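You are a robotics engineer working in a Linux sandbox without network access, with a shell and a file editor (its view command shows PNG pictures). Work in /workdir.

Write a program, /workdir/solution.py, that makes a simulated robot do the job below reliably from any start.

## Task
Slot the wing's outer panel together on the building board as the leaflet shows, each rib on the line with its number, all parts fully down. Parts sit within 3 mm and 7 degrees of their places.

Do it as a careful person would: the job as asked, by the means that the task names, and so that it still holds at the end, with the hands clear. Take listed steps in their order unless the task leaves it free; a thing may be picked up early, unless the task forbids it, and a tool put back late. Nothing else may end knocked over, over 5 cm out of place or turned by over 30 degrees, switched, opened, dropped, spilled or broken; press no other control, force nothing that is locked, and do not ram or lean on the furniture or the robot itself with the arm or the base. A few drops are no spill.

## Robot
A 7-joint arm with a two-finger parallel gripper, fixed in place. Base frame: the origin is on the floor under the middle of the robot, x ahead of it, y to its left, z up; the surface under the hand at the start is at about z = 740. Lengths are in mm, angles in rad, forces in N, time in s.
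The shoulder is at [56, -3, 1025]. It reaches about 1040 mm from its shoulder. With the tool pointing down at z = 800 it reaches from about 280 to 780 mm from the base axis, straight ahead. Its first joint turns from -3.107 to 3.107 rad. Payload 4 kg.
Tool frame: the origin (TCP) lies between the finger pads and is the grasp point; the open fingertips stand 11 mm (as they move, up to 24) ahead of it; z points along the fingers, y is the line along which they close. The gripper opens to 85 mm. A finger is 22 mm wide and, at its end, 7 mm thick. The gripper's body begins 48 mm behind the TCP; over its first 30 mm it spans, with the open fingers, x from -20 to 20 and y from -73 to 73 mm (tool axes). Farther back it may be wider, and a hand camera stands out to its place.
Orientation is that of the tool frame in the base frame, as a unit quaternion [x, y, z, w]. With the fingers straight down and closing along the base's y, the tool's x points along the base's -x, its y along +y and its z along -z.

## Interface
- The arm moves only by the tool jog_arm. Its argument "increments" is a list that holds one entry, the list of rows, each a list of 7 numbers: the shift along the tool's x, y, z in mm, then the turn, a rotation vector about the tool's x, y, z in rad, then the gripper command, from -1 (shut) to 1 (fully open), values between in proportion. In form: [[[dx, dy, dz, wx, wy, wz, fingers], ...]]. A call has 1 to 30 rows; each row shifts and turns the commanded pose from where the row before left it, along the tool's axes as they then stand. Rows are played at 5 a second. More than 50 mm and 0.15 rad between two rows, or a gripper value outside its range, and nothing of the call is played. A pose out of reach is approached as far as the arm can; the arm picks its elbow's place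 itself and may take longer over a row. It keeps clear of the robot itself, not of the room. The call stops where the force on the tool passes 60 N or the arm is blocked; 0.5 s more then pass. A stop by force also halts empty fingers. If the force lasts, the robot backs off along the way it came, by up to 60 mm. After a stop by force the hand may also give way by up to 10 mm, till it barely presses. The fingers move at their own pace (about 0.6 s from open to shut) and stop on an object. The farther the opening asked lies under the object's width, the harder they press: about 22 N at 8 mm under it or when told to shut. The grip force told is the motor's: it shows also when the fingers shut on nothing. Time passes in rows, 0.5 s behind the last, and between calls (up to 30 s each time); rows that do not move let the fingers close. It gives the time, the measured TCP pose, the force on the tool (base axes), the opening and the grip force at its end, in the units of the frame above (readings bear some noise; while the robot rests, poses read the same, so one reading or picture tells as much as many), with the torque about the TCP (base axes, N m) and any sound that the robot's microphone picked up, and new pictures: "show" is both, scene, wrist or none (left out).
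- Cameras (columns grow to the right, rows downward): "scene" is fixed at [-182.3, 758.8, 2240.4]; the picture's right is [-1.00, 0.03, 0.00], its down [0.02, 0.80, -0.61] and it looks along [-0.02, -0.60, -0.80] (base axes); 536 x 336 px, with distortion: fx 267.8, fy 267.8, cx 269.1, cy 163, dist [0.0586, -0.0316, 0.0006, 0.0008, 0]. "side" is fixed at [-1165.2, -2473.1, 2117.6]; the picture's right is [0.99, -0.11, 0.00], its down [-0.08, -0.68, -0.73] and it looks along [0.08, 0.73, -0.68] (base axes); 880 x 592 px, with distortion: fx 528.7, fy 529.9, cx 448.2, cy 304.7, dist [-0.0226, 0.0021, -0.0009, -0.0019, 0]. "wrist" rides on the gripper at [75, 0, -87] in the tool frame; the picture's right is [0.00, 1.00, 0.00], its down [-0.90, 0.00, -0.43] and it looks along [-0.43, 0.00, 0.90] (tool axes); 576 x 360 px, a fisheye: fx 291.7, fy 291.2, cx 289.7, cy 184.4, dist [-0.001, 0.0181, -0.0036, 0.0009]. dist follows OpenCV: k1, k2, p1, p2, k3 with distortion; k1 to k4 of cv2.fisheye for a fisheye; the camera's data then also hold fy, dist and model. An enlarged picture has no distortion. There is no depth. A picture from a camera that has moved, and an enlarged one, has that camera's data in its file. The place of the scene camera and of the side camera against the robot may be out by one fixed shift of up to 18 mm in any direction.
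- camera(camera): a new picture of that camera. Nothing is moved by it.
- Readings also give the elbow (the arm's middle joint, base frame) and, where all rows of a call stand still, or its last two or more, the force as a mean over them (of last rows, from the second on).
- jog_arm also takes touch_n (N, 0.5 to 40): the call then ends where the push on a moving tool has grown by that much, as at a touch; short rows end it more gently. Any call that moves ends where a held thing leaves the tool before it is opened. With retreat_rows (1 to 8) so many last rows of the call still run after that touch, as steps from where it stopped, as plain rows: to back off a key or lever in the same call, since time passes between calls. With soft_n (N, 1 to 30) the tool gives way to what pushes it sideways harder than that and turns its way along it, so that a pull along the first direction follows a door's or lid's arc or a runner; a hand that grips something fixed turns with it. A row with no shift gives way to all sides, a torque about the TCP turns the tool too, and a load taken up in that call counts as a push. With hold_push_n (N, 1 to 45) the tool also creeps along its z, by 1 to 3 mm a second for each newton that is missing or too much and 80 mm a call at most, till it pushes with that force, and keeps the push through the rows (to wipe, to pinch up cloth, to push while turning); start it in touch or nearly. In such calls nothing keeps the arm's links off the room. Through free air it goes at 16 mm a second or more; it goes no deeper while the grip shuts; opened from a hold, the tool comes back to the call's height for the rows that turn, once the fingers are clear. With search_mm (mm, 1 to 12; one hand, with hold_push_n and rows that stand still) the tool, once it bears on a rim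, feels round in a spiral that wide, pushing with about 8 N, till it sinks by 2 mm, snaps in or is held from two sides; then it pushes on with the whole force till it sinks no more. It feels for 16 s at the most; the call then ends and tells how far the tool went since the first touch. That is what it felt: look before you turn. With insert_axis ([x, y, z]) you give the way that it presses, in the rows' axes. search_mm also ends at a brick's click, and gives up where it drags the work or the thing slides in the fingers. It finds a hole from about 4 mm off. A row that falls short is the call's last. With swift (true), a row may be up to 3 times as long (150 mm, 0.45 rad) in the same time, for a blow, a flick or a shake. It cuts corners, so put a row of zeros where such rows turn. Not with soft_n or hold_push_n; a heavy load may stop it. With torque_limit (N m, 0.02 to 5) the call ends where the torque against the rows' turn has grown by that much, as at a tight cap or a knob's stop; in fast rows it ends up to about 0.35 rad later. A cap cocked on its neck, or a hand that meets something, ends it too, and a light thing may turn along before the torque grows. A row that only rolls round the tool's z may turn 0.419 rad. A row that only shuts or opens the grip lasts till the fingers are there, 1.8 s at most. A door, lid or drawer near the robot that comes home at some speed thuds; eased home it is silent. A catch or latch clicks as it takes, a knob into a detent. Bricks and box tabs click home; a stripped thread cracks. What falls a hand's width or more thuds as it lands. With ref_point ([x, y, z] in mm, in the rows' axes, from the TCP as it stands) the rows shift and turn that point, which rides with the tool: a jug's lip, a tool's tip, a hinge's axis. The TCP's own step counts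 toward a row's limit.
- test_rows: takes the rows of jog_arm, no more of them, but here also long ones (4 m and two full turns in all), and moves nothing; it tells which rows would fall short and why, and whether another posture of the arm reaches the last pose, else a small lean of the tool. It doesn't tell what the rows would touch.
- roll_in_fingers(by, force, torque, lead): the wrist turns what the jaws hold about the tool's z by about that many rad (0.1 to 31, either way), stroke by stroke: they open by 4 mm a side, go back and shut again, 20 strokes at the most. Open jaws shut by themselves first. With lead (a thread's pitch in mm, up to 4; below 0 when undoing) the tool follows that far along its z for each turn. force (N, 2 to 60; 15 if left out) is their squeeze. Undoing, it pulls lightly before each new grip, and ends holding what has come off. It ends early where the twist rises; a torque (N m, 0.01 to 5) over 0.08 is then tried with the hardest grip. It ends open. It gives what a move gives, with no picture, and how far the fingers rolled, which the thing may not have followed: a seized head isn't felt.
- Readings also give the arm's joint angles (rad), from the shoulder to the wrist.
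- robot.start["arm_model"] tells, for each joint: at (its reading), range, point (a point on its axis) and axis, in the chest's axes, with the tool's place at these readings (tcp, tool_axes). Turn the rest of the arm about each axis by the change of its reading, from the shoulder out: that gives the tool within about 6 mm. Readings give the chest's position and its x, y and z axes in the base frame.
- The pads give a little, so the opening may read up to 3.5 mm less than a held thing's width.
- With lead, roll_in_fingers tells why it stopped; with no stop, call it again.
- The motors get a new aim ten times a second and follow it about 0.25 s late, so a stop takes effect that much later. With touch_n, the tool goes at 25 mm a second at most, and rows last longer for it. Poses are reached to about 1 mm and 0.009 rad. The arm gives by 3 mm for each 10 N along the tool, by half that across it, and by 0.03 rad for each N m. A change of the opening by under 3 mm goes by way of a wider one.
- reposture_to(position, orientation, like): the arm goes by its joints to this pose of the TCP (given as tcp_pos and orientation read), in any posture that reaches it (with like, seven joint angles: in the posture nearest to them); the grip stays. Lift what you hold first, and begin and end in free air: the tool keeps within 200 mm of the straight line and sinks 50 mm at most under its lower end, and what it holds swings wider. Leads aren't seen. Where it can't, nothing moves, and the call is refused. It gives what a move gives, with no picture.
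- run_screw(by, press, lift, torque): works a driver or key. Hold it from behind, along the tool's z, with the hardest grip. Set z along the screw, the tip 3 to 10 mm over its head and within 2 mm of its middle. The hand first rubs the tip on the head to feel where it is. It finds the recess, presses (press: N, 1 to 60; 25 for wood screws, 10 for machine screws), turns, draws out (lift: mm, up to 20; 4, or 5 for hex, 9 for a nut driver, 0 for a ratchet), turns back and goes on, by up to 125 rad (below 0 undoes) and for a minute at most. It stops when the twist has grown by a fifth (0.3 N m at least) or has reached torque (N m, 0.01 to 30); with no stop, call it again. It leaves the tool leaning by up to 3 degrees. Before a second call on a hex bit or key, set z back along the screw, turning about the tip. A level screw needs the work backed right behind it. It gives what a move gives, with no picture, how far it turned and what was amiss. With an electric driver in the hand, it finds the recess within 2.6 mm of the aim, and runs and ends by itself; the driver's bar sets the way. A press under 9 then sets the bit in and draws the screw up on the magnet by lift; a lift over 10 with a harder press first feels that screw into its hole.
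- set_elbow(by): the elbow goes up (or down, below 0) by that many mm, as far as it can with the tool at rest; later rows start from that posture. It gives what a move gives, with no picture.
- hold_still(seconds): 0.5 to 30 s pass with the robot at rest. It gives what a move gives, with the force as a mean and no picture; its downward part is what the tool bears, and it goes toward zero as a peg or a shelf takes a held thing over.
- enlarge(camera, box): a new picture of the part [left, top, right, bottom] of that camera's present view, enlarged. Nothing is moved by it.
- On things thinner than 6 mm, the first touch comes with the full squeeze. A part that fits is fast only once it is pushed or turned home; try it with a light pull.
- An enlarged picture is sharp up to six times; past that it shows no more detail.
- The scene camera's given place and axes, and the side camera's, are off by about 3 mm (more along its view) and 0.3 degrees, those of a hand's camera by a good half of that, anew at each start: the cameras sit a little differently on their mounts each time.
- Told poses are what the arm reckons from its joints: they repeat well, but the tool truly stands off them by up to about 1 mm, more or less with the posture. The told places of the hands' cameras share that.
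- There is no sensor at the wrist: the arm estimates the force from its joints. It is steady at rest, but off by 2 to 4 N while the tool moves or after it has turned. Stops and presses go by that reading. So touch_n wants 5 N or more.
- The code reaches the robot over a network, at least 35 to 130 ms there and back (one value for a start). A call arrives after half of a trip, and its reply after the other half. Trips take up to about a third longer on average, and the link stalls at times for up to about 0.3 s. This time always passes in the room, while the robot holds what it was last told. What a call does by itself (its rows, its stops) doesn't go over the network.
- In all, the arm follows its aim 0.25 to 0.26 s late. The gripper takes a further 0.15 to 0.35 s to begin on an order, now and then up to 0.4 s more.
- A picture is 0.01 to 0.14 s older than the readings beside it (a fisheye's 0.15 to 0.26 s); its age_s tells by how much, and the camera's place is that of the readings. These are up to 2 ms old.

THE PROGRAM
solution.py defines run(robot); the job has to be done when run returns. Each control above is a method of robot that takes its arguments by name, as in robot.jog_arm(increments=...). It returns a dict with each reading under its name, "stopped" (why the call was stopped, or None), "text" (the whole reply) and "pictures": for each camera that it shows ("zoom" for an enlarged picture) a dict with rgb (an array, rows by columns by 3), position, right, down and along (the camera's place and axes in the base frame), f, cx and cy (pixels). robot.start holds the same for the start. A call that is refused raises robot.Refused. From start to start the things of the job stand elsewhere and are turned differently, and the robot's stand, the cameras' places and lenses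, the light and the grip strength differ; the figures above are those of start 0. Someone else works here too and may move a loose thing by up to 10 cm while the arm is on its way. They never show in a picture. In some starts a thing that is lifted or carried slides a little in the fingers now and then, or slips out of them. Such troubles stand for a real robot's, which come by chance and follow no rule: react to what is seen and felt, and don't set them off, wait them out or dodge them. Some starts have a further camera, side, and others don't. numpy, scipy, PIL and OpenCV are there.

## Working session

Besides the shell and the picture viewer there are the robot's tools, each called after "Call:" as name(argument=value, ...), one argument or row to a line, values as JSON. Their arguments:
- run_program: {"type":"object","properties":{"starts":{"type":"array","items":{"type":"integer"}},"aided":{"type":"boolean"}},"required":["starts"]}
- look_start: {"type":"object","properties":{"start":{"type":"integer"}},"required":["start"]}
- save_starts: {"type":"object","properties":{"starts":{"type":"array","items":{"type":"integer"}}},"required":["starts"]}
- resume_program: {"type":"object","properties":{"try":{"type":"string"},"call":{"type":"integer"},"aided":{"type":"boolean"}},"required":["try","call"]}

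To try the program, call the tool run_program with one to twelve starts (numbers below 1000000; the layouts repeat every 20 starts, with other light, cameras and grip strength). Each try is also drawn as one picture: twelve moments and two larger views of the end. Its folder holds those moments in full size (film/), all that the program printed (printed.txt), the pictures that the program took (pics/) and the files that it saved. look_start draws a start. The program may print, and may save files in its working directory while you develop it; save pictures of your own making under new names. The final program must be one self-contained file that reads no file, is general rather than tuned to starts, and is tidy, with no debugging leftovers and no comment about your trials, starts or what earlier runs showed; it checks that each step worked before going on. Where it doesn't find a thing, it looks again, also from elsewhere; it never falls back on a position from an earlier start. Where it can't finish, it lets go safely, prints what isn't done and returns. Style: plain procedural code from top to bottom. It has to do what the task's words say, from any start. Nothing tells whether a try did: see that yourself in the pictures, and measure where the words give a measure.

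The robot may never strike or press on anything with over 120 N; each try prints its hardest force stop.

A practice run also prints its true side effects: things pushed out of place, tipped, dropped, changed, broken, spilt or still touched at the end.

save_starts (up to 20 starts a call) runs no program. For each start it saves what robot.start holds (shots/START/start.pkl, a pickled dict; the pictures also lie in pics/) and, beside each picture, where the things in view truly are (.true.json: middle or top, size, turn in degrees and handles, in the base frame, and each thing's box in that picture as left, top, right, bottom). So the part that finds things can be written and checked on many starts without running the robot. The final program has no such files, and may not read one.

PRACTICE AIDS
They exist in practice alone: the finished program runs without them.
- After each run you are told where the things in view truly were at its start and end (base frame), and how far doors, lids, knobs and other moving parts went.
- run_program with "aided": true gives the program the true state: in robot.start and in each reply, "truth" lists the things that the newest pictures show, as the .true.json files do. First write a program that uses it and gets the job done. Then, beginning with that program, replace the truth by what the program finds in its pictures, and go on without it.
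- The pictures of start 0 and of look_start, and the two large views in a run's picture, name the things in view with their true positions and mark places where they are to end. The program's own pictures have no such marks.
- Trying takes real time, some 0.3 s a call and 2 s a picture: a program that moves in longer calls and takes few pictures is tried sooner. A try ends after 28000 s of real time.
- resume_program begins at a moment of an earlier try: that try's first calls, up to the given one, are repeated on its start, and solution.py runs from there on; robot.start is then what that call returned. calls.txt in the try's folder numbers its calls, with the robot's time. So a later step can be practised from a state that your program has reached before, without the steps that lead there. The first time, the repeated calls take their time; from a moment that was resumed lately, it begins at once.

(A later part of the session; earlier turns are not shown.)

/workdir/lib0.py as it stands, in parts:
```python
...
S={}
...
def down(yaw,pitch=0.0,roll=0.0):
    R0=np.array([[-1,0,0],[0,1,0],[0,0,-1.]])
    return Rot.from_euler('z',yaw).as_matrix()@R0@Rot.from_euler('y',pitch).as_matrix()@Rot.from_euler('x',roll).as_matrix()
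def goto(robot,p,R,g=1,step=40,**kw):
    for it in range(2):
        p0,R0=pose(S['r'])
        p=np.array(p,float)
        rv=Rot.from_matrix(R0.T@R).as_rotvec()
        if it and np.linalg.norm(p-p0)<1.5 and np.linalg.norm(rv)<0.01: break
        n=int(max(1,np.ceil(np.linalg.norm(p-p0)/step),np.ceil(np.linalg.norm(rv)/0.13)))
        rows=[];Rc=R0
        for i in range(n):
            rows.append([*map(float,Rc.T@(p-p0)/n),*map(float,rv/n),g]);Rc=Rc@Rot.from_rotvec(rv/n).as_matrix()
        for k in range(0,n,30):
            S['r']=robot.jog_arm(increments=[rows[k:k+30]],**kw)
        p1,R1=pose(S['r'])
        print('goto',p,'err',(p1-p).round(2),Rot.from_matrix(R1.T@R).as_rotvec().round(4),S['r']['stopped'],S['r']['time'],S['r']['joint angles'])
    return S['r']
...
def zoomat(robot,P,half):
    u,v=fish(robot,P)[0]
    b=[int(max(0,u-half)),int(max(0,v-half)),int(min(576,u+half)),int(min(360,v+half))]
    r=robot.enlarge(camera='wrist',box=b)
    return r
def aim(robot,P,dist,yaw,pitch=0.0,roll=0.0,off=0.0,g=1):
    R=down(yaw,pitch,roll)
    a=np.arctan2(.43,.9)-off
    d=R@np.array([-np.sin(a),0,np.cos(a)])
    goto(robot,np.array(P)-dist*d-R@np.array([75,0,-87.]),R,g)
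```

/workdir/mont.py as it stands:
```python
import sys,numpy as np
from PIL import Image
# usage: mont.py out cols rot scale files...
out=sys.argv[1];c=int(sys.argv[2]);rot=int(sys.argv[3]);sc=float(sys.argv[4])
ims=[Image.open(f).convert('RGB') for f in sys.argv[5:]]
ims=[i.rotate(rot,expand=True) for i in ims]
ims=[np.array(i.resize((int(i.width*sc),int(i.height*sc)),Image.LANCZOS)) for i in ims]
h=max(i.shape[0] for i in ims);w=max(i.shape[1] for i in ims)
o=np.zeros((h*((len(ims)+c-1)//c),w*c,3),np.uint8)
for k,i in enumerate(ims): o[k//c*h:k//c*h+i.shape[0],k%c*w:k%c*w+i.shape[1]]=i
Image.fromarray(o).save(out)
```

Call:
run_program(
  starts=[0],
  aided=true,
)

```text
start 0: the program ran to its end; ended at 89 s after 86 calls; force stops 0; side effects: none; picture: runs/004_start0/film.png
truly, at the start (base frame, mm): main spar middle [301.0, 111.0, 761.0], turned -90.0 degrees; thin spar cap middle [323.0, 111.0, 754.0], turned -90.0 degrees; leading edge middle [346.0, 111.0, 758.0], turned -90.0 degrees; rear spar middle [370.0, 111.0, 758.0], turned -90.0 degrees; trailing edge middle [398.0, 112.0, 757.0], turned -90.0 degrees; top spar middle [425.0, 112.0, 755.0], turned -90.0 degrees; wing rib middle [535.0, -215.0, 761.0], turned -79.0 degrees; wing rib middle [536.0, -244.0, 761.0], turned -79.0 degrees; wing rib middle [549.0, -270.0, 761.0], turned -79.0 degrees; wing rib middle [549.0, -298.0, 761.0], turned -79.0 degrees; wing rib middle [550.0, -326.0, 761.0], turned -79.0 degrees; wing rib middle [563.0, -352.0, 761.0], turned -79.0 degrees; wing rib middle [564.0, -381.0, 761.0], turned -79.0 degrees; wing rib middle [574.0, -407.0, 761.0], turned -79.0 degrees; wing rib middle [572.0, -436.0, 761.0], turned -79.0 degrees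; wing rib middle [582.0, -463.0, 761.0], turned -79.0 degrees
truly, at the end (base frame, mm): main spar middle [301.0, 111.0, 761.0], turned -90.0 degrees; thin spar cap middle [323.0, 111.0, 754.0], turned -90.0 degrees; leading edge middle [346.0, 111.0, 758.0], turned -90.0 degrees; rear spar middle [370.0, 111.0, 758.0], turned -90.0 degrees; trailing edge middle [398.0, 112.0, 757.0], turned -90.0 degrees; top spar middle [425.0, 112.0, 755.0], turned -90.0 degrees; wing rib middle [535.0, -215.0, 761.0], turned -79.0 degrees; wing rib middle [536.0, -244.0, 761.0], turned -79.0 degrees; wing rib middle [549.0, -270.0, 761.0], turned -79.0 degrees; wing rib middle [549.0, -298.0, 761.0], turned -79.0 degrees; wing rib middle [550.0, -326.0, 761.0], turned -79.0 degrees; wing rib middle [563.0, -352.0, 761.0], turned -79.0 degrees; wing rib middle [564.0, -381.0, 761.0], turned -79.0 degrees; wing rib middle [574.0, -407.0, 761.0], turned -79.0 degrees; wing rib middle [572.0, -436.0, 761.0], turned -79.0 degrees; wing rib middle [582.0, -463.0, 761.0], turned -79.0 degrees
', 'would fall short': 'row 1 (row 1: joint 4 at its end (1 is at the shoulder); short by 86.0 mm and 0.0 rad; no clear posture reaches the last pose from here; it does with the tool turned by [0.0, -0.524, 0.0] rad about the base axes)', 'truth': [{'name': 'main spar', 'centre': [301.0, 111.0, 761.0], 'size': [392.0, 4.0, 18.0], 'yaw': -90.0, 'tilt': 0, 'foot_top_z': [752.0, 770.0]}, {'name': 'thin spar cap', 'centre': [323.0, 111.0, 754.0], 'size': [392.0, 5.0, 5.0], 'yaw': -90.0, 'tilt': 0, 'foot_top_z': [752.0, 757.0]}, {'name': 'leading edge', 'centre': [346.0, 111.0, 758.0], 'size': [391.0, 10.0, 13.0], 'yaw': -90.0, 'tilt': 0, 'foot_top_z': [752.0, 765.0]}, {'name': 'rear spar', 'centre':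 [370.0, 111.0, 758.0], 'size': [392.0, 4.0, 12.0], 'yaw': -90.0, 'tilt': 0, 'foot_top_z': [752.0, 764.0]}, {'name': 'trailing edge', 'centre': [398.0, 112.0, 757.0], 'size': [391.0, 22.0, 10.0], 'yaw': -90.0, 'tilt': 0, 'foot_top_z': [752.0, 761.0]}, {'name': 'top spar', 'centre': [425.0, 112.0, 755.0], 'size': [392.0, 6.0, 6.0], 'yaw': -90.0, 'tilt': 0, 'foot_top_z': [752.0, 758.0]}, {'name': 'wing rib', 'centre': [535.0, -215.0, 761.0], 'size': [3.0, 150.0, 29.0], 'yaw': -79.0, 'tilt': 0, 'foot_top_z': [746.0, 775.0]}, {'name': 'wing rib', 'centre': [536.0, -244.0, 761.0], 'size': [3.0, 130.0, 29.0], 'yaw': -79.0, 'tilt': 0, 'foot_top_z': [746.0, 775.0]}, {'name': 'wing rib', 'centre': [549.0, -270.0, 761.0], 'size': [3.0, 165.0, 29.0], 'yaw': -79.0, 'tilt': 0, 'foot_top_z': [746.0, 775.0]}, {'name': 'wing rib', 'centre': [549.0, -298.0, 761.0], 'size': [3.0, 140.0, 29.0], 'yaw': -79.0, 'tilt': 0, 'foot_top_z': [746.0, 775.0]}, {'name': 'wing rib', 'centre': [550.0, -326.0, 761.0], 'size': [3.0, 120.0, 29.0], 'yaw': -79.0, 'tilt': 0, 'foot_top_z': [746.0, 775.0]}, {'name': 'wing rib', 'centre': [563.0, -352.0, 761.0], 'size': [3.0, 156.0, 29.0], 'yaw': -79.0, 'tilt': 0, 'foot_top_z': [746.0, 775.0]}, {'name': 'wing rib', 'centre': [564.0, -381.0, 761.0], 'size': [3.0, 136.0, 29.0], 'yaw': -79.0, 'tilt': 0, 'foot_top_z': [746.0, 775.0]}, {'name': 'wing rib', 'centre': [574.0, -407.0, 761.0], 'size': [3.0, 160.0, 29.0], 'yaw': -79.0, 'tilt': 0, 'foot_top_z': [746.0, 775.0]}, {'name': 'wing rib', 'centre': [572.0, -436.0, 761.0], 'size': [3.0, 126.0, 29.0], 'yaw': -79.0, 'tilt': 0, 'foot_top_z': [746.0, 775.0]}, {'name': 'wing rib', 'centre': [582.0, -463.0, 761.0], 'size': [3.0, 146.0, 29.0], 'yaw': -79.0, 'tilt': 0, 'foot_top_z': [746.0, 775.0]}], 'pictures': {}}
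```

```bash
cd /workdir; cat runs/004_start0/printed.txt | cut -c1-700; python3 mont.py pics/a.png 4 0 0.85 $(ls runs/004_start0/pics/*.png | grep -v 000_)
```

```text
goto [ 450. -100. 1000.] err [-0.6  0.   0.6] [0.     0.     0.0008] None 3.2 [-0.463, 0.284, -0.271, 1.688, 0.08, 1.18, -1.398]
goto [550. 110. 900.] err [0.6 0.5 0.6] [0.004 0.004 0.004] None 6.5 [-0.133, 0.677, -0.597, 1.508, 0.412, 1.089, -0.553]
dict_keys(['stopped', 'text', 'time', 'tcp_pos', 'orientation', 'contact_force', 'torque', 'finger_gap', 'grip_force', 'joint angles', 'elbow', "joints allow a turn about the tool's z of", 'chest position', 'chest axes', 'truth', 'pictures'])
zero 7.3 [550.5, 109.6, 900.8] [1.0, 0.0, -0.001, 0.002] [0.1, -4.2, 3.5] 85.1 0.0 None
zero 8.1 [550.5, 109.6, 900.8] [1.0, 0.0, -0.001, 0.002] [-0.1, -3.8, 3.6] 85.1 0.0 None
zero 9.0 [550.5, 109.6, 900.8] [1.0, 0.0, -0.001, 0.002] [-0.3, -3.7, 3.6] 85.1 0.1 None
zero 9.8 [550.5, 109.6, 900.8] [1.0, 0.0, -0.001, 0.002] [-0.6, -3.4, 3.3] 85.1 0.1 None
hold [550.5, 109.6, 900.8] [1.0, 0.0, -0.001, 0.002] [-0.7, -3.3, 3.0]
hold [550.5, 109.6, 900.8] [1.0, 0.0, -0.001, 0.002] [-0.3, -3.4, 3.2]
small0 13.9 [550.5, 109.6, 900.8] [1.0, 0.0, -0.001, 0.002] [-0.2, -3.2, 3.4] 85.1 0.0 None
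small0 14.8 [551.4, 109.8, 900.8] [1.0, 0.0, -0.001, 0.002] [-0.7, -2.6, 2.4] 85.1 0.0 None
small0 15.6 [551.4, 109.8, 900.9] [1.0, 0.0, -0.001, 0.002] [-0.5, -2.7, 2.4] 85.1 0.1 None
small0 16.4 [551.4, 109.8, 900.9] [1.0, 0.0, -0.001, 0.002] [-0.3, -2.8, 2.6] 85.1 0.0 None
small0 17.3 [551.4, 109.8, 900.9] [1.0, 0.0, -0.001, 0.002] [-0.5, -2.8, 2.3] 85.1 0.1 None
-small0 18.1 [551.4, 109.8, 900.9] [1.0, 0.0, -0.001, 0.002] [-0.6, -2.8, 2.5] 85.1 0.0 None
-small0 19.0 [551.4, 109.8, 900.9] [1.0, 0.0, -0.001, 0.002] [-0.1, -2.4, 2.4] 85.1 0.1 None
-small0 19.8 [551.4, 109.8, 900.9] [1.0, 0.0, -0.001, 0.002] [-0.2, -2.1, 2.8] 85.1 0.0 None
-small0 20.7 [551.4, 109.8, 900.9] [1.0, 0.0, -0.001, 0.002] [0.0, -2.4, 2.8] 85.1 0.0 None
-small0 21.5 [550.4, 109.8, 901.0] [1.0, 0.0, -0.001, 0.002] [-0.1, -2.2, 2.9] 85.1 0.0 None
small1 22.3 [550.4, 109.8, 900.9] [1.0, 0.0, -0.001, 0.002] [0.3, -2.3, 2.9] 85.1 0.1 None
small1 23.2 [550.4, 108.7, 900.8] [1.0, 0.0, -0.001, 0.002] [0.1, -2.8, 2.5] 85.1 0.1 None
small1 24.0 [550.4, 108.8, 901.0] [1.0, 0.0, -0.001, 0.002] [0.4, -3.0, 2.7] 85.1 0.1 None
small1 24.9 [550.4, 108.8, 900.9] [1.0, 0.0, -0.001, 0.002] [0.8, -3.1, 2.9] 85.1 0.0 None
small1 25.7 [550.4, 108.8, 900.9] [1.0, 0.0, -0.001, 0.002] [0.8, -3.0, 2.7] 85.1 0.0 None
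-small1 26.5 [550.4, 108.8, 900.9] [1.0, 0.0, -0.001, 0.002] [1.0, -2.7, 2.3] 85.1 0.0 None
-small1 27.4 [550.4, 108.8, 900.9] [1.0, 0.0, -0.001, 0.002] [0.7, -2.7, 2.4] 85.1 0.1 None
-small1 28.2 [550.4, 108.8, 900.9] [1.0, 0.0, -0.001, 0.002] [0.7, -3.0, 2.6] 85.1 0.1 None
-small1 29.0 [550.2, 109.9, 900.6] [1.0, 0.0, -0.001, 0.002] [0.6, -2.8, 2.5] 85.1 0.2 None
-small1 29.9 [550.2, 109.8, 900.5] [1.0, 0.0, -0.001, 0.002] [1.0, -2.5, 2.2] 85.1 0.1 None
small2 30.7 [550.2, 109.8, 900.5] [1.0, 0.0, -0.001, 0.002] [0.9, -3.1, 2.6] 85.1 0.0 None
small2 31.6 [550.2, 109.9, 899.6] [1.0, 0.0, -0.001, 0.002] [0.7, -2.7, 2.9] 85.1 0.1 None
small2 32.4 [550.2, 109.9, 899.7] [1.0, 0.0, -0.001, 0.002] [0.8, -2.3, 2.5] 85.1 0.0 None
small2 33.2 [550.2, 109.9, 899.7] [1.0, 0.0, -0.001, 0.002] [0.7, -2.3, 2.5] 85.1 0.1 None
small2 34.1 [550.4, 109.9, 898.6] [1.0, 0.0, -0.001, 0.002] [1.6, -2.5, 2.2] 85.1 0.2 None
-small2 34.9 [550.4, 109.9, 898.7] [1.0, 0.0, -0.001, 0.002] [1.6, -2.6, 2.5] 85.1 0.0 None
-small2 35.7 [550.4, 109.8, 899.9] [1.0, 0.0, -0.001, 0.002] [0.6, -3.5, 2.7] 85.1 0.1 None
-small2 36.6 [550.3, 109.8, 899.8] [1.0, 0.0, -0.001, 0.002] [0.5, -3.8, 2.8] 85.1 0.1 None
-small2 37.4 [550.3, 109.8, 899.8] [1.0, 0.0, -0.001, 0.002] [0.6, -3.4, 3.2] 85.1 0.1 None
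-small2 38.2 [550.4, 109.8, 900.9] [1.0, 0.0, -0.001, 0.002] [0.3, -4.1, 2.5] 85.1 0.0 None
rz 39.1 [550.4, 109.8, 900.8] [1.0, 0.0, -0.001, 0.002] [0.4, -3.8, 3.1] 85.1 0.0 None
rz 39.9 [550.4, 109.8, 900.8] [1.0, -0.004, -0.001, 0.002] [0.2, -3.8, 3.3] 85.1 0.1 None
rz 40.8 [550.4, 109.7, 900.9] [1.0, -0.004, -0.001, 0.002] [0.1, -3.7, 3.0] 85.1 0.1 None
rz 41.6 [550.4, 109.9, 900.8] [1.0, -0.009, -0.001, 0.002] [0.9, -3.1, 3.4] 85.1 0.1 None
rz 42.4 [550.4, 109.8, 900.9] [1.0, -0.009, -0.001, 0.002] [0.9, -2.6, 3.3] 85.1 0.0 None
-rz 43.3 [550.4, 109.8, 900.8] [1.0, -0.009, -0.001, 0.002] [0.8, -2.6, 4.0] 85.1 0.1 None
-rz 44.1 [550.4, 109.8, 900.8] [1.0, -0.009, -0.001, 0.002] [0.4, -2.9, 3.6] 85.1 0.0 None
-rz 44.9 [550.4, 109.7, 900.9] [1.0, -0.004, -0.001, 0.002] [1.1, -3.2, 3.5] 85.1 0.1 None
-rz 45.8 [550.4, 109.8, 900.8] [1.0, -0.004, -0.001, 0.002] [1.2, -3.0, 4.1] 85.1 0.1 None
-rz 46.6 [550.5, 109.7, 900.9] [1.0, 0.0, -0.001, 0.002] [1.2, -2.9, 4.3] 85.1 0.0 None
down 47.8 [550.5, 109.9, 869.7] [1.0, 0.0, -0.002, 0.002] [1.5, -3.0, 4.3] 85.1 0.1 None
zero 48.7 [550.6, 109.8, 870.5] [1.0, 0.0, -0.001, 0.002] [0.7, -1.9, 4.2] 85.1 0.1 None
zero4 50.1 [550.6, 109.8, 870.4] [1.0, 0.0, -0.001, 0.002] [0.4, -1.8, 4.0] 85.1 0.1 None
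up 51.5 [549.9, 109.7, 901.0] [1.0, 0.0, 0.0, 0.002] [-0.6, -2.6, 2.7] 85.1 0.0 None
zero 52.3 [549.8, 109.6, 900.5] [1.0, 0.0, -0.001, 0.002] [-0.4, -2.9, 2.4] 85.1 0.0 None
zero4 53.8 [549.8, 109.7, 900.5] [1.0, 0.0, -0.001, 0.002] [-0.6, -2.7, 2.1] 85.1 0.1 None
down 55.0 [550.7, 110.0, 870.5] [1.0, 0.0, -0.001, 0.002] [0.9, -2.5, 3.1] 85.1 0.0 None
zero 55.9 [550.8, 109.6, 870.4] [1.0, 0.0, -0.001, 0.002] [0.0, -2.7, 3.5] 85.1 0.1 None
zero4 57.3 [550.9, 109.6, 870.5] [1.0, 0.0, -0.001, 0.002] [0.1, -2.8, 4.2] 85.1 0.0 None
up 58.5 [550.4, 109.9, 901.1] [1.0, 0.0, 0.0, 0.001] [0.2, -3.7, 1.6] 85.1 0.0 None
zero 59.4 [550.1, 110.1, 900.8] [1.0, 0.0, -0.001, 0.002] [0.5, -3.3, 2.0] 85.1 0.0 None
zero4 60.8 [550.1, 110.1, 900.9] [1.0, 0.0, -0.001, 0.002] [-0.2, -3.2, 2.1] 85.1 0.0 None
down 62.1 [550.2, 109.8, 869.9] [1.0, 0.0, -0.002, 0.002] [1.8, -2.4, 4.7] 85.1 0.1 None
zero 62.9 [550.3, 109.7, 870.4] [1.0, 0.0, -0.001, 0.002] [1.5, -3.5, 4.2] 85.1 0.1 None
zero4 64.4 [550.3, 109.7, 870.3] [1.0, 0.0, -0.001, 0.002] [1.6, -3.7, 3.9] 85.1 0.2 None
up 65.7 [550.5, 109.6, 900.8] [1.0, 0.0, 0.0, 0.001] [0.2, -3.0, 2.0] 85.1 0.1 None
zero 66.5 [550.4, 109.7, 900.3] [1.0, 0.0, -0.001, 0.002] [0.3, -2.8, 1.8] 85.1 0.0 None
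zero4 67.9 [550.4, 109.7, 900.4] [1.0, 0.0, -0.001, 0.002] [-0.1, -2.6, 1.3] 85.1 0.1 None
down+5 70.3 [550.3, 109.9, 870.7] [1.0, 0.0, -0.001, 0.002] [1.1, -4.2, 5.0] 85.1 0.1 None
up+5 72.5 [550.5, 110.0, 900.6] [1.0, 0.0, -0.001, 0.002] [0.4, -2.1, 1.9] 85.1 0.1 None
touch 75.2 [550.9, 109.5, 870.6] [1.0, 0.0, -0.001, 0.002] [-0.5, -1.7, 2.0] 85.1 0.0 None
up+5 77.4 [550.5, 109.7, 900.6] [1.0, 0.0, -0.001, 0.002] [0.1, -0.7, 1.0] 85.1 0.1 None
grip 0.5 78.6 [550.5, 109.7, 900.6] [1.0, 0.0, -0.001, 0.002] [0.2, -0.8, 1.2] 64.0 0.0 None
grip 0 79.8 [550.5, 109.7, 900.6] [1.0, 0.0, -0.001, 0.002] [0.1, -1.4, 0.8] 42.2 0.0 None
grip -0.5 81.3 [550.5, 109.7, 900.6] [1.0, 0.0, -0.001, 0.002] [0.0, -0.9, 0.9] 21.1 0.0 None
grip -0.6 82.5 [550.5, 109.7, 900.6] [1.0, 0.0, -0.001, 0.002] [-0.5, -1.6, 1.2] 17.0 0.1 None
grip -0.7 84.2 [550.5, 109.7, 900.6] [1.0, 0.0, -0.001, 0.002] [-0.9, -1.7, 1.6] 13.3 0.1 None
grip -0.8 85.6 [550.5, 109.7, 900.6] [1.0, 0.0, -0.001, 0.002] [-0.4, -1.5, 1.7] 8.1 0.1 None
grip -0.9 87.0 [550.5, 109.7, 900.6] [1.0, 0.0, -0.001, 0.002] [-0.5, -1.1, 1.4] 3.3 0.0 None
grip -1 88.3 [550.5, 109.7, 900.6] [1.0, 0.0, -0.001, 0.002] [-0.4, -1.1, 1.8] 0.0 17.9 None
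0.46 times; it has an f, cx and cy of its own {'position': array([625.4, 110. , 987.6]), 'right': array([-4.e-04, -1.e+00,  4.e-03]), 'down': array([-0.9022,  0.0021,  0.4312]), 'along': array([-0.4312, -0.0034, -0.9022]), 'f': 134.3, 'cx': 287.8, 'cy': 287.8, 'age_s': 0.222, 'rgb': (576, 576, 3)} dict_keys(['stopped', 'text', '0.46 times; it has an f, cx and cy of its own', 'truth', 'pictures'])
1.18 times; it has an f, cx and cy of its own {'position': array([625.4, 110. , 987.6]), 'right': array([-4.e-04, -1.e+00,  4.e-03]), 'down': array([-0.9022,  0.0021,  0.4312]), 'along': array([-0.4312, -0.0035, -0.9022]), 'f': 343.5, 'cx': 287.1, 'cy': 297.2, 'age_s': 0.226, 'rgb': (576, 576, 3)}
1.38 times; it has an f, cx and cy of its own {'position': array([625.4, 110. , 987.6]), 'right': array([-4.e-04, -1.e+00,  4.e-03]), 'down': array([-0.9022,  0.0021,  0.4312]), 'along': array([-0.4312, -0.0034, -0.9022]), 'f': 403.0, 'cx': 287.3, 'cy': 296.9, 'age_s': 0.22, 'rgb': (576, 576, 3)}
{'stopped': None, 'text': 'would fall short: row 1 (row 1: joint 4 at its end (1 is at the shoulder); short by 86.0 mm and 0.0 rad; no clear posture reaches the last pose from here; it does with the tool turned by [0.0, -0.524, 0.0] rad about the base axes)', 'would fall short': 'row 1 (row 1: joint 4 at its end (1 is at the shoulder); short by 86.0 mm and 0.0 rad; no clear posture reaches the last pose from here; it does with the tool turned by [0.0, -0.524, 0.0] rad about the base axes)', 'truth': [{'name': 'main spar', 'centre': [301.0, 111.0, 761.0], 'size': [392.0, 4.0, 18.0], 'yaw': -90.0, 'tilt': 0, 'foot_top_z': [752.0, 770.0]}, {'name': 'thin spar cap', 'centre': [323.0, 111.0, 754.
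```

View /workdir/pics/a.png

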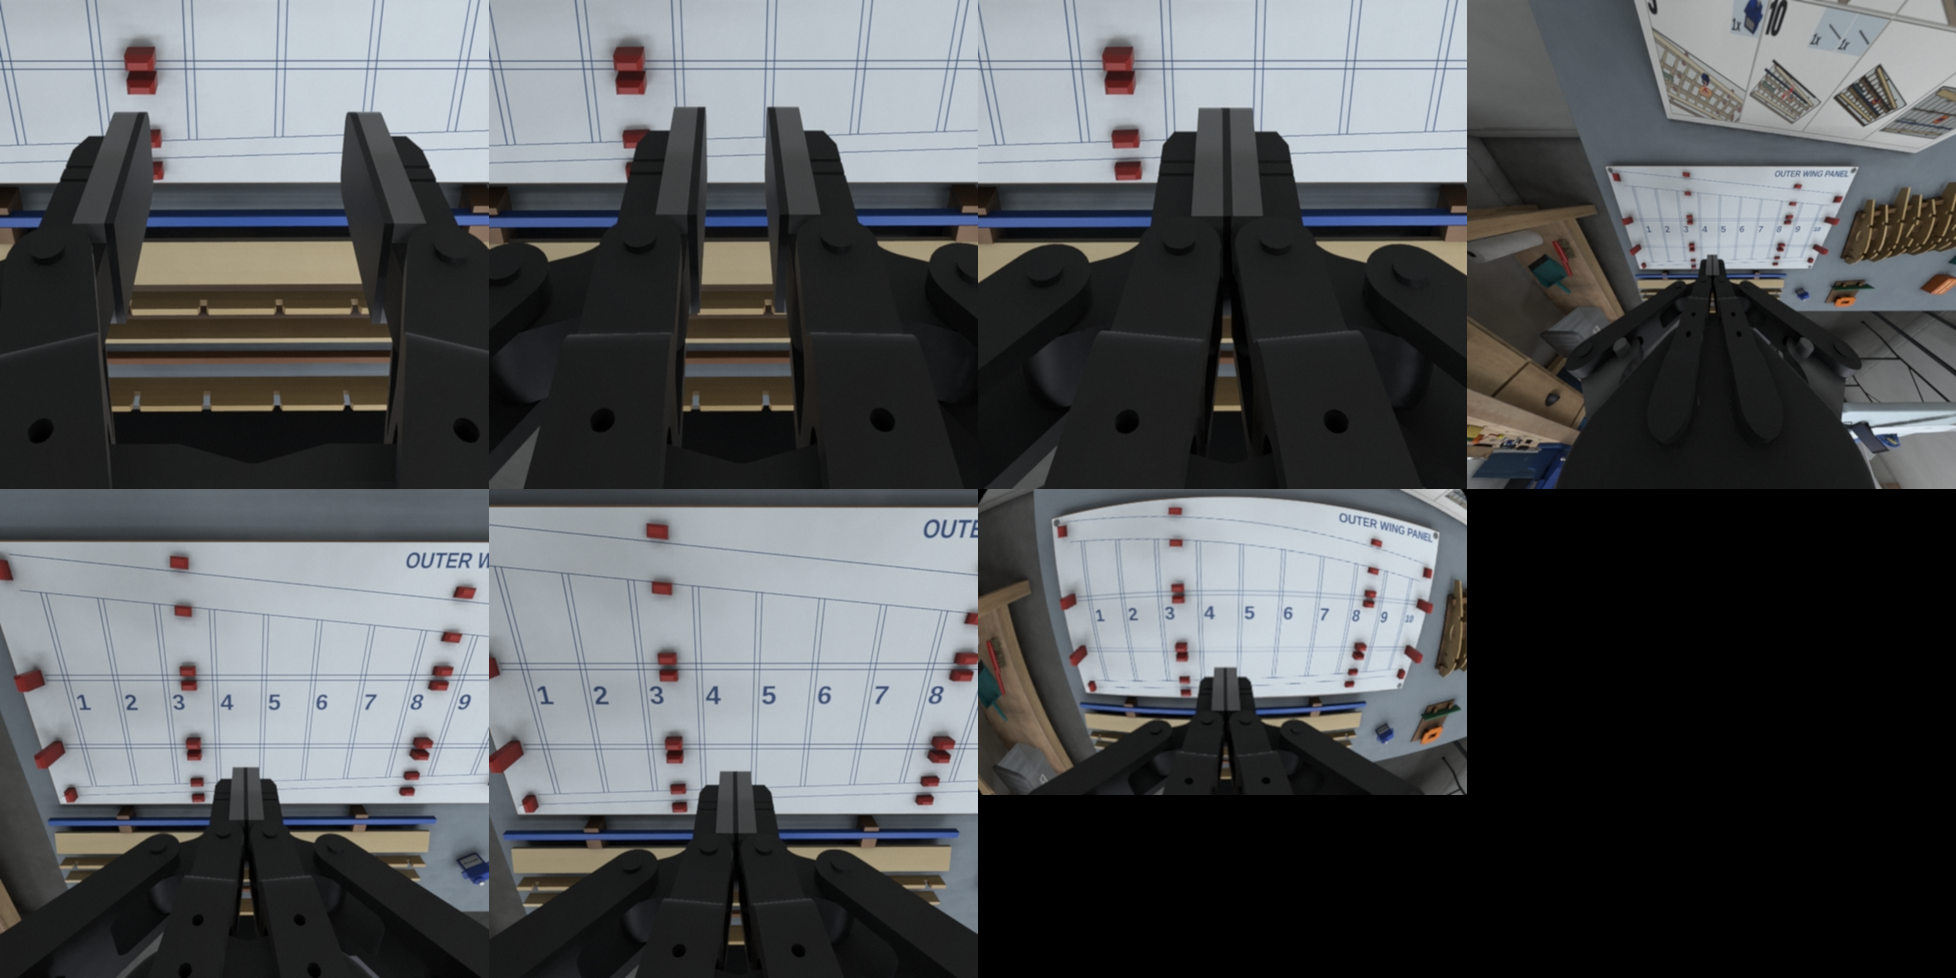

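```bash
cd /workdir; python3 - <<'E'
s=open('lib0.py').read()
s=s.replace("        for k in range(0,n,30):","        rows+=[[0,0,0,0,0,0,g]]*4;n+=4\n        for k in range(0,n,30):")
s+='''
LOG=[]
def keep(tag,r):
    p=list(r['pictures'].values())[0]
    LOG.append((tag,p,{k:v for k,v in S['r'].items() if k not in('pictures','truth')}))
def shot(robot,tag,P,half): keep(tag,zoomat(robot,P,half))
'''
open('lib0.py','w').write(s)
E
cat lib0.py > solution.py; cat >> solution.py <<'E'
def run(robot):
    S['r']=robot.start
    pi=np.pi
    try:
        goto(robot,[450,-100,1000],down(1.57))
        # board
        for y in (250,111,-30):
            aim(robot,[550,y,752],230,pi,0.2); shot(robot,'board',[550,y,752],140)
        for y in (-30,111,250):
            aim(robot,[550,y,752],230,pi/2,0.0); shot(robot,'board',[550,y,752],140)
        aim(robot,[520,11,757],260,pi/2,-0.55,0,-0.2); shot(robot,'blk',[490,11,757],48);shot(robot,'blk',[580,11,757],48)
        aim(robot,[360,-85,757],260,pi/2,-0.55,0,-0.2); shot(robot,'end',[325,-85,757],48);shot(robot,'end',[400,-85,757],48);shot(robot,'end',[362,-20,757],80)
        aim(robot,[550,111,752],250,pi/2-1.0,0.0); shot(robot,'board',[550,111,752],140)
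        aim(robot,[520,-88,757],240,0.0,-0.45,0,-0.2); shot(robot,'stop',[480,-88,757],48);shot(robot,'stop',[570,-88,757],48)
        # stand
        C=[345,-285,755]
        aim(robot,C,230,0.0,0.0); shot(robot,'stand',C,75)
        aim(robot,C,230,pi/2,0.3); shot(robot,'stand',C,75)
        aim(robot,C,260,pi/2,-0.55,0,-0.2); shot(robot,'stand',C,60);shot(robot,'servo',[362,-145,755],48)
        aim(robot,C,230,pi-0.3,0.0); shot(robot,'stand',C,75);shot(robot,'servo',[362,-145,755],48)
        aim(robot,C,260,pi,-0.55,0,-0.2); shot(robot,'stand',C,65);shot(robot,'servo',[362,-145,755],48)
        # strips
        for y in (-30,111,250):
            aim(robot,[335,y,760],240,pi,-0.25,0,-0.2); shot(robot,'strip',[335,y,760],85)
        shot(robot,'stripz',[301,250,760],48);shot(robot,'stripz',[370,250,760],48)
        for y in (250,111,-30):
            aim(robot,[362,y,760],220,pi,0.2); shot(robot,'strip',[362,y,760],110)
        # ribs
        ya=pi/2+0.19
        for P in ([540,-240,760],[556,-325,760],[572,-410,760]):
            aim(robot,P,220,ya,-0.1,0,-0.2); shot(robot,'rib',P,115)
        for P in ([572,-410,760],[545,-270,760]):
            aim(robot,P,220,ya+pi/2,0.2); shot(robot,'ribtop',P,125)
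        goto(robot,[500,-200,950],down(ya+pi*0.8))
        for P in ([572,-410,760],[556,-325,760],[540,-240,760]):
            aim(robot,P,220,ya+pi,-0.2,0,-0.1); shot(robot,'rib',P,115)
        aim(robot,[535,-215,760],280,ya+pi,-0.6,0,-0.1); shot(robot,'rib',[535,-215,760],85); shot(robot,'rib',[500,-222,760],48); shot(robot,'rib',[570,-208,760],48)
    finally:
        pickle.dump(LOG,open('log.pkl','wb'))
E
```

```text
(no output)
```

Call:
run_program(
  starts=[0],
  aided=true,
)

```text
start 0: the program ran to its end; ended at 98 s after 74 calls; force stops 0; side effects: none; picture: runs/005_start0/film.png
truly, at the start (base frame, mm): main spar middle [301.0, 111.0, 761.0], turned -90.0 degrees; thin spar cap middle [323.0, 111.0, 754.0], turned -90.0 degrees; leading edge middle [346.0, 111.0, 758.0], turned -90.0 degrees; rear spar middle [370.0, 111.0, 758.0], turned -90.0 degrees; trailing edge middle [398.0, 112.0, 757.0], turned -90.0 degrees; top spar middle [425.0, 112.0, 755.0], turned -90.0 degrees; wing rib middle [535.0, -215.0, 761.0], turned -79.0 degrees; wing rib middle [536.0, -244.0, 761.0], turned -79.0 degrees; wing rib middle [549.0, -270.0, 761.0], turned -79.0 degrees; wing rib middle [549.0, -298.0, 761.0], turned -79.0 degrees; wing rib middle [550.0, -326.0, 761.0], turned -79.0 degrees; wing rib middle [563.0, -352.0, 761.0], turned -79.0 degrees; wing rib middle [564.0, -381.0, 761.0], turned -79.0 degrees; wing rib middle [574.0, -407.0, 761.0], turned -79.0 degrees; wing rib middle [572.0, -436.0, 761.0], turned -79.0 degrees; wing rib middle [582.0, -463.0, 761.0], turned -79.0 degrees
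truly, at the end (base frame, mm): main spar middle [301.0, 111.0, 761.0], turned -90.0 degrees; thin spar cap middle [323.0, 111.0, 754.0], turned -90.0 degrees; leading edge middle [346.0, 111.0, 758.0], turned -90.0 degrees; rear spar middle [370.0, 111.0, 758.0], turned -90.0 degrees; trailing edge middle [398.0, 112.0, 757.0], turned -90.0 degrees; top spar middle [425.0, 112.0, 755.0], turned -90.0 degrees; wing rib middle [535.0, -215.0, 761.0], turned -79.0 degrees; wing rib middle [536.0, -244.0, 761.0], turned -79.0 degrees; wing rib middle [549.0, -270.0, 761.0], turned -79.0 degrees; wing rib middle [549.0, -298.0, 761.0], turned -79.0 degrees; wing rib middle [550.0, -326.0, 761.0], turned -79.0 degrees; wing rib middle [563.0, -352.0, 761.0], turned -79.0 degrees; wing rib middle [564.0, -381.0, 761.0], turned -79.0 degrees; wing rib middle [574.0, -407.0, 761.0], turned -79.0 degrees; wing rib middle [572.0, -436.0, 761.0], turned -79.0 degrees; wing rib middle [582.0, -463.0, 761.0], turned -79.0 degrees
147 111.         844.25101345] err [-0.56  0.1   0.85] [0.0005 0.0007 0.004 ] None 59.5 [-0.066, 0.665, -0.473, 1.754, 0.234, 1.035, -0.492]
goto [428.16449147 250.         844.25101345] err [ 1.04  0.1  -0.85] [-0.0047  0.0007 -0.0055] None 61.9 [0.216, 0.763, -0.485, 1.562, 0.202, 1.096, -0.733]
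goto [359.29364538 250.         873.22615456] err [ 0.31 -0.9   0.67] [ 0.0022 -0.0003 -0.0018] None 64.6 [0.557, 0.375, -0.319, 2.091, 0.476, 0.611, -1.232]
goto [359.29364538 111.         873.22615456] err [-0.09  0.9  -0.63] [-0.0002 -0.0003  0.002 ] None 67.0 [0.157, 0.227, -0.325, 2.33, 0.384, 0.443, -0.803]
goto [359.29364538 -30.         873.22615456] err [-0.19 -0.3   0.67] [-0.      0.0017  0.    ] None 69.4 [-0.464, 0.183, -0.377, 2.389, 0.124, 0.386, -0.01]
goto [ 552.45678059 -304.77116843  842.53519724] err [1.34 0.27 0.46] [ 0.0007 -0.0019  0.0028] None 73.2 [-0.565, 0.869, 0.054, 1.182, -0.119, 1.164, -0.724]
goto [ 568.45678059 -389.77116843  842.53519724] err [-0.06  0.57 -0.34] [-0.0044  0.0048 -0.0026] None 75.4 [-0.667, 1.037, 0.065, 0.82, -0.127, 1.367, -0.649]
goto [ 584.45678059 -474.77116843  842.53519724] err [-2.46  6.87 -0.64] [-0.002  -0.005  -0.0014] None 77.3 [-0.756, 1.386, 0.091, 0.03, -0.148, 1.803, -0.635]
goto [ 584.45678059 -474.77116843  842.53519724] err [-2.16  5.97  0.16] [-0.0046 -0.0081 -0.0013] None 78.2 [-0.757, 1.388, 0.091, 0.021, -0.148, 1.806, -0.634]
goto [ 569.3423483  -410.51111914  873.22615456] err [ 0.16 -0.19  0.27] [-0.0036  0.0004  0.005 ] None 82.5 [-0.862, 0.901, -0.239, 1.056, 0.03, 1.08, 0.906]
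goto [ 542.3423483  -270.51111914  873.22615456] err [-0.54  0.01 -0.63] [ 0.0031 -0.0011 -0.0004] None 84.9 [-0.738, 0.661, -0.241, 1.552, 0.019, 0.792, 0.735]
goto [ 500. -200.  950.] err [ 0.4 -0.6  0. ] [-0.0034 -0.0021 -0.0009] None 88.1 [-0.726, 0.548, -0.471, 1.504, 0.258, 1.155, 1.342]
goto [ 560.9555828  -352.57265741  851.24746091] err [0.14 0.47 0.65] [-0.0039  0.0002 -0.0047] None 90.7 [-0.771, 0.853, -0.454, 1.304, 0.602, 0.993, 1.915]
goto [ 544.9555828  -267.57265741  851.24746091] err [-0.46 -0.43 -0.55] [-0.0002  0.0007  0.0037] None 92.9 [-0.677, 0.747, -0.443, 1.529, 0.611, 0.902, 1.738]
goto [ 528.9555828  -182.57265741  851.24746091] err [ 0.14  0.07 -0.35] [0.0065 0.0026 0.0015] None 95.1 [-0.543, 0.661, -0.433, 1.7, 0.618, 0.836, 1.545]
goto [507.79353932 -73.53533871 846.01523673] err [-0.09 -0.46  0.78] [ 0.0006 -0.0011 -0.0049] None 97.6 [0.131, 0.646, -0.14, 1.908, 0.942, 0.894, 0.787]
```

```bash
cd /workdir; ls runs/005_start0; cut -c1-200 runs/005_start0/printed.txt | awk '{$1="";print}' | grep -o 'err.*'
```

```text
calls.txt
film
film.png
log.pkl
pics
printed.txt
solution.py
err [-0.4 -0.1 0.3] [ 0. 0.0028 -0.0006] None 4.0 [-0.464, 0.286, -0.271, 1.688, 0.077, 1.18, -1.396]
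err [-0.23 -0.5 -0.53] [0.0036 0.0017 0.0044] None 8.1 [0.19, 0.698, -0.557, 1.578, 0.621, 0.871, -0.993]
err [ 0.07 0.6 -0.23] [-0.002 -0.0003 -0.0002] None 10.4 [-0.147, 0.607, -0.599, 1.77, 0.6, 0.742, -0.759]
err [-1.13 -0.7 -0.13] [-0.0002 0.0017 0.002 ] None 12.8 [-0.522, 0.599, -0.663, 1.815, 0.571, 0.703, -0.431]
err [0.6 0.15 0.17] [-0.0014 0.0014 -0.0057] None 17.0 [-0.278, 0.63, -0.262, 1.593, 0.187, 0.941, -1.62]
err [-0.1 0.05 -0.53] [-0.0028 0. 0.0028] None 19.4 [0.012, 0.639, -0.258, 1.58, 0.188, 0.948, -1.901]
err [ 0.1 0.15 -0.73] [-0.0014 -0.0014 0. ] None 21.8 [0.29, 0.721, -0.246, 1.412, 0.19, 1.031, -2.147]
err [-0.8 0.01 0.62] [ 0. -0.0004 0. ] None 25.2 [-0.862, 0.935, -0.555, 1.487, -0.058, 1.058, -1.084]
err [0.3 0.51 0.92] [ 0. -0.0004 0. ] None 27.9 [-1.234, 0.843, -0.536, 1.703, 0.012, 1.077, -0.803]
err [ 1.28 -0.59 -0.48] [-0.0014 -0.0025 -0.0051] None 31.9 [0.557, 0.586, 0.555, 1.665, -0.354, 0.993, -2.456]
err [-0.45 -0.2 -0.16] [ 0.0039 -0.0042 -0.0009] None 36.1 [-0.998, 0.586, -0.822, 2.499, -0.873, -0.346, -1.88]
err [ 0.95 -0.2 -0.23] [-0.002 0.004 0.002] None 39.9 [-0.445, 0.436, 0.524, 1.977, -0.302, 0.799, -1.998]
err [ 0.1 -0.04 -0.38] [-0.0012 0.0006 -0.0016] None 44.1 [-0.34, 0.353, 0.293, 2.135, 0.293, 0.515, -1.21]
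err [-0.6 0.21 0.62] [ 0.0008 -0.0031 0.0027] None 47.2 [-1.162, 1.068, -0.115, 1.0, -0.145, 1.566, -0.45]
err [ 0.93 -0.26 0.77] [ 0.0006 0.004 -0.003 ] None 51.2 [-1.031, 0.518, -0.387, 1.82, 0.253, 0.855, 0.22]
err [-0.51 0.5 -0.48] [ 0.0014 -0.0008 -0.0025] None 53.9 [-0.567, 1.086, -0.271, 0.995, 0.433, 1.618, 0.274]
err [-0.66 -0.7 0.75] [0.0005 0.0007 0.004 ] None 57.1 [-0.379, 0.641, -0.459, 1.799, 0.304, 1.035, -0.223]
err [-0.56 0.1 0.85] [0.0005 0.0007 0.004 ] None 59.5 [-0.066, 0.665, -0.473, 1.754, 0.234, 1.035, -0.492]
err [ 1.04 0.1 -0.85] [-0.0047 0.0007 -0.0055] None 61.9 [0.216, 0.763, -0.485, 1.562, 0.202, 1.096, -0.733]
err [ 0.31 -0.9 0.67] [ 0.0022 -0.0003 -0.0018] None 64.6 [0.557, 0.375, -0.319, 2.091, 0.476, 0.611, -1.232]
err [-0.09 0.9 -0.63] [-0.0002 -0.0003 0.002 ] None 67.0 [0.157, 0.227, -0.325, 2.33, 0.384, 0.443, -0.803]
err [-0.19 -0.3 0.67] [-0. 0.0017 0. ] None 69.4 [-0.464, 0.183, -0.377, 2.389, 0.124, 0.386, -0.01]
err [1.34 0.27 0.46] [ 0.0007 -0.0019 0.0028] None 73.2 [-0.565, 0.869, 0.054, 1.182, -0.119, 1.164, -0.724]
err [-0.06 0.57 -0.34] [-0.0044 0.0048 -0.0026] None 75.4 [-0.667, 1.037, 0.065, 0.82, -0.127, 1.367, -0.649]
err [-2.46 6.87 -0.64] [-0.002 -0.005 -0.0014] None 77.3 [-0.756, 1.386, 0.091, 0.03, -0.148, 1.803, -0.635]
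err [-2.16 5.97 0.16] [-0.0046 -0.0081 -0.0013] None 78.2 [-0.757, 1.388, 0.091, 0.021, -0.148, 1.806, -0.634]
err [ 0.16 -0.19 0.27] [-0.0036 0.0004 0.005 ] None 82.5 [-0.862, 0.901, -0.239, 1.056, 0.03, 1.08, 0.906]
err [-0.54 0.01 -0.63] [ 0.0031 -0.0011 -0.0004] None 84.9 [-0.738, 0.661, -0.241, 1.552, 0.019, 0.792, 0.735]
err [ 0.4 -0.6 0. ] [-0.0034 -0.0021 -0.0009] None 88.1 [-0.726, 0.548, -0.471, 1.504, 0.258, 1.155, 1.342]
err [0.14 0.47 0.65] [-0.0039 0.0002 -0.0047] None 90.7 [-0.771, 0.853, -0.454, 1.304, 0.602, 0.993, 1.915]
err [-0.46 -0.43 -0.55] [-0.0002 0.0007 0.0037] None 92.9 [-0.677, 0.747, -0.443, 1.529, 0.611, 0.902, 1.738]
err [ 0.14 0.07 -0.35] [0.0065 0.0026 0.0015] None 95.1 [-0.543, 0.661, -0.433, 1.7, 0.618, 0.836, 1.545]
err [-0.09 -0.46 0.78] [ 0.0006 -0.0011 -0.0049] None 97.6 [0.131, 0.646, -0.14, 1.908, 0.942, 0.894, 0.787]
```

```bash
cd /workdir; cat > dev.py <<'E'
import numpy as np, cv2, pickle
from PIL import Image
def mont(ims,c,name='pics/a.png',labels=None,sc=1):
    ims=[np.ascontiguousarray(i if i.ndim==3 else np.dstack([i]*3)).astype(np.uint8).copy() for i in ims]
    if sc!=1: ims=[cv2.resize(i,None,fx=sc,fy=sc,interpolation=cv2.INTER_AREA if sc<1 else cv2.INTER_CUBIC) for i in ims]
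    h=max(i.shape[0] for i in ims);w=max(i.shape[1] for i in ims)
    o=np.zeros((h*((len(ims)+c-1)//c),w*c,3),np.uint8)
    for k,i in enumerate(ims):
        if labels is not None: cv2.putText(i,str(labels[k]),(4,16),0,0.5,(255,255,0),1,cv2.LINE_AA)
        o[k//c*h:k//c*h+i.shape[0],k%c*w:k%c*w+i.shape[1]]=i
    Image.fromarray(o).save(name)
def bright(i,g=0.7): return (255*(i/255.)**g).astype(np.uint8)
E
python3 -c "
from dev import *
L=pickle.load(open('runs/005_start0/log.pkl','rb'))
print([(i,l[0]) for i,l in enumerate(L)])
ix=[6,7,8,9,12,13]
mont([bright(L[i][1]['rgb'][::-1,::-1]) for i in ix],3,labels=ix)
ix=[14,15,16,17,18,19,20,21]
mont([bright(L[i][1]['rgb'][::-1,::-1]) for i in ix],4,'pics/b.png',labels=ix,sc=.85)
"
```

```text
[(0, 'board'), (1, 'board'), (2, 'board'), (3, 'board'), (4, 'board'), (5, 'board'), (6, 'blk'), (7, 'blk'), (8, 'end'), (9, 'end'), (10, 'end'), (11, 'board'), (12, 'stop'), (13, 'stop'), (14, 'stand'), (15, 'stand'), (16, 'stand'), (17, 'servo'), (18, 'stand'), (19, 'servo'), (20, 'stand'), (21, 'servo'), (22, 'strip'), (23, 'strip'), (24, 'strip'), (25, 'stripz'), (26, 'stripz'), (27, 'strip'), (28, 'strip'), (29, 'strip'), (30, 'rib'), (31, 'rib'), (32, 'rib'), (33, 'ribtop'), (34, 'ribtop'), (35, 'rib'), (36, 'rib'), (37, 'rib'), (38, 'rib'), (39, 'rib'), (40, 'rib')]
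```

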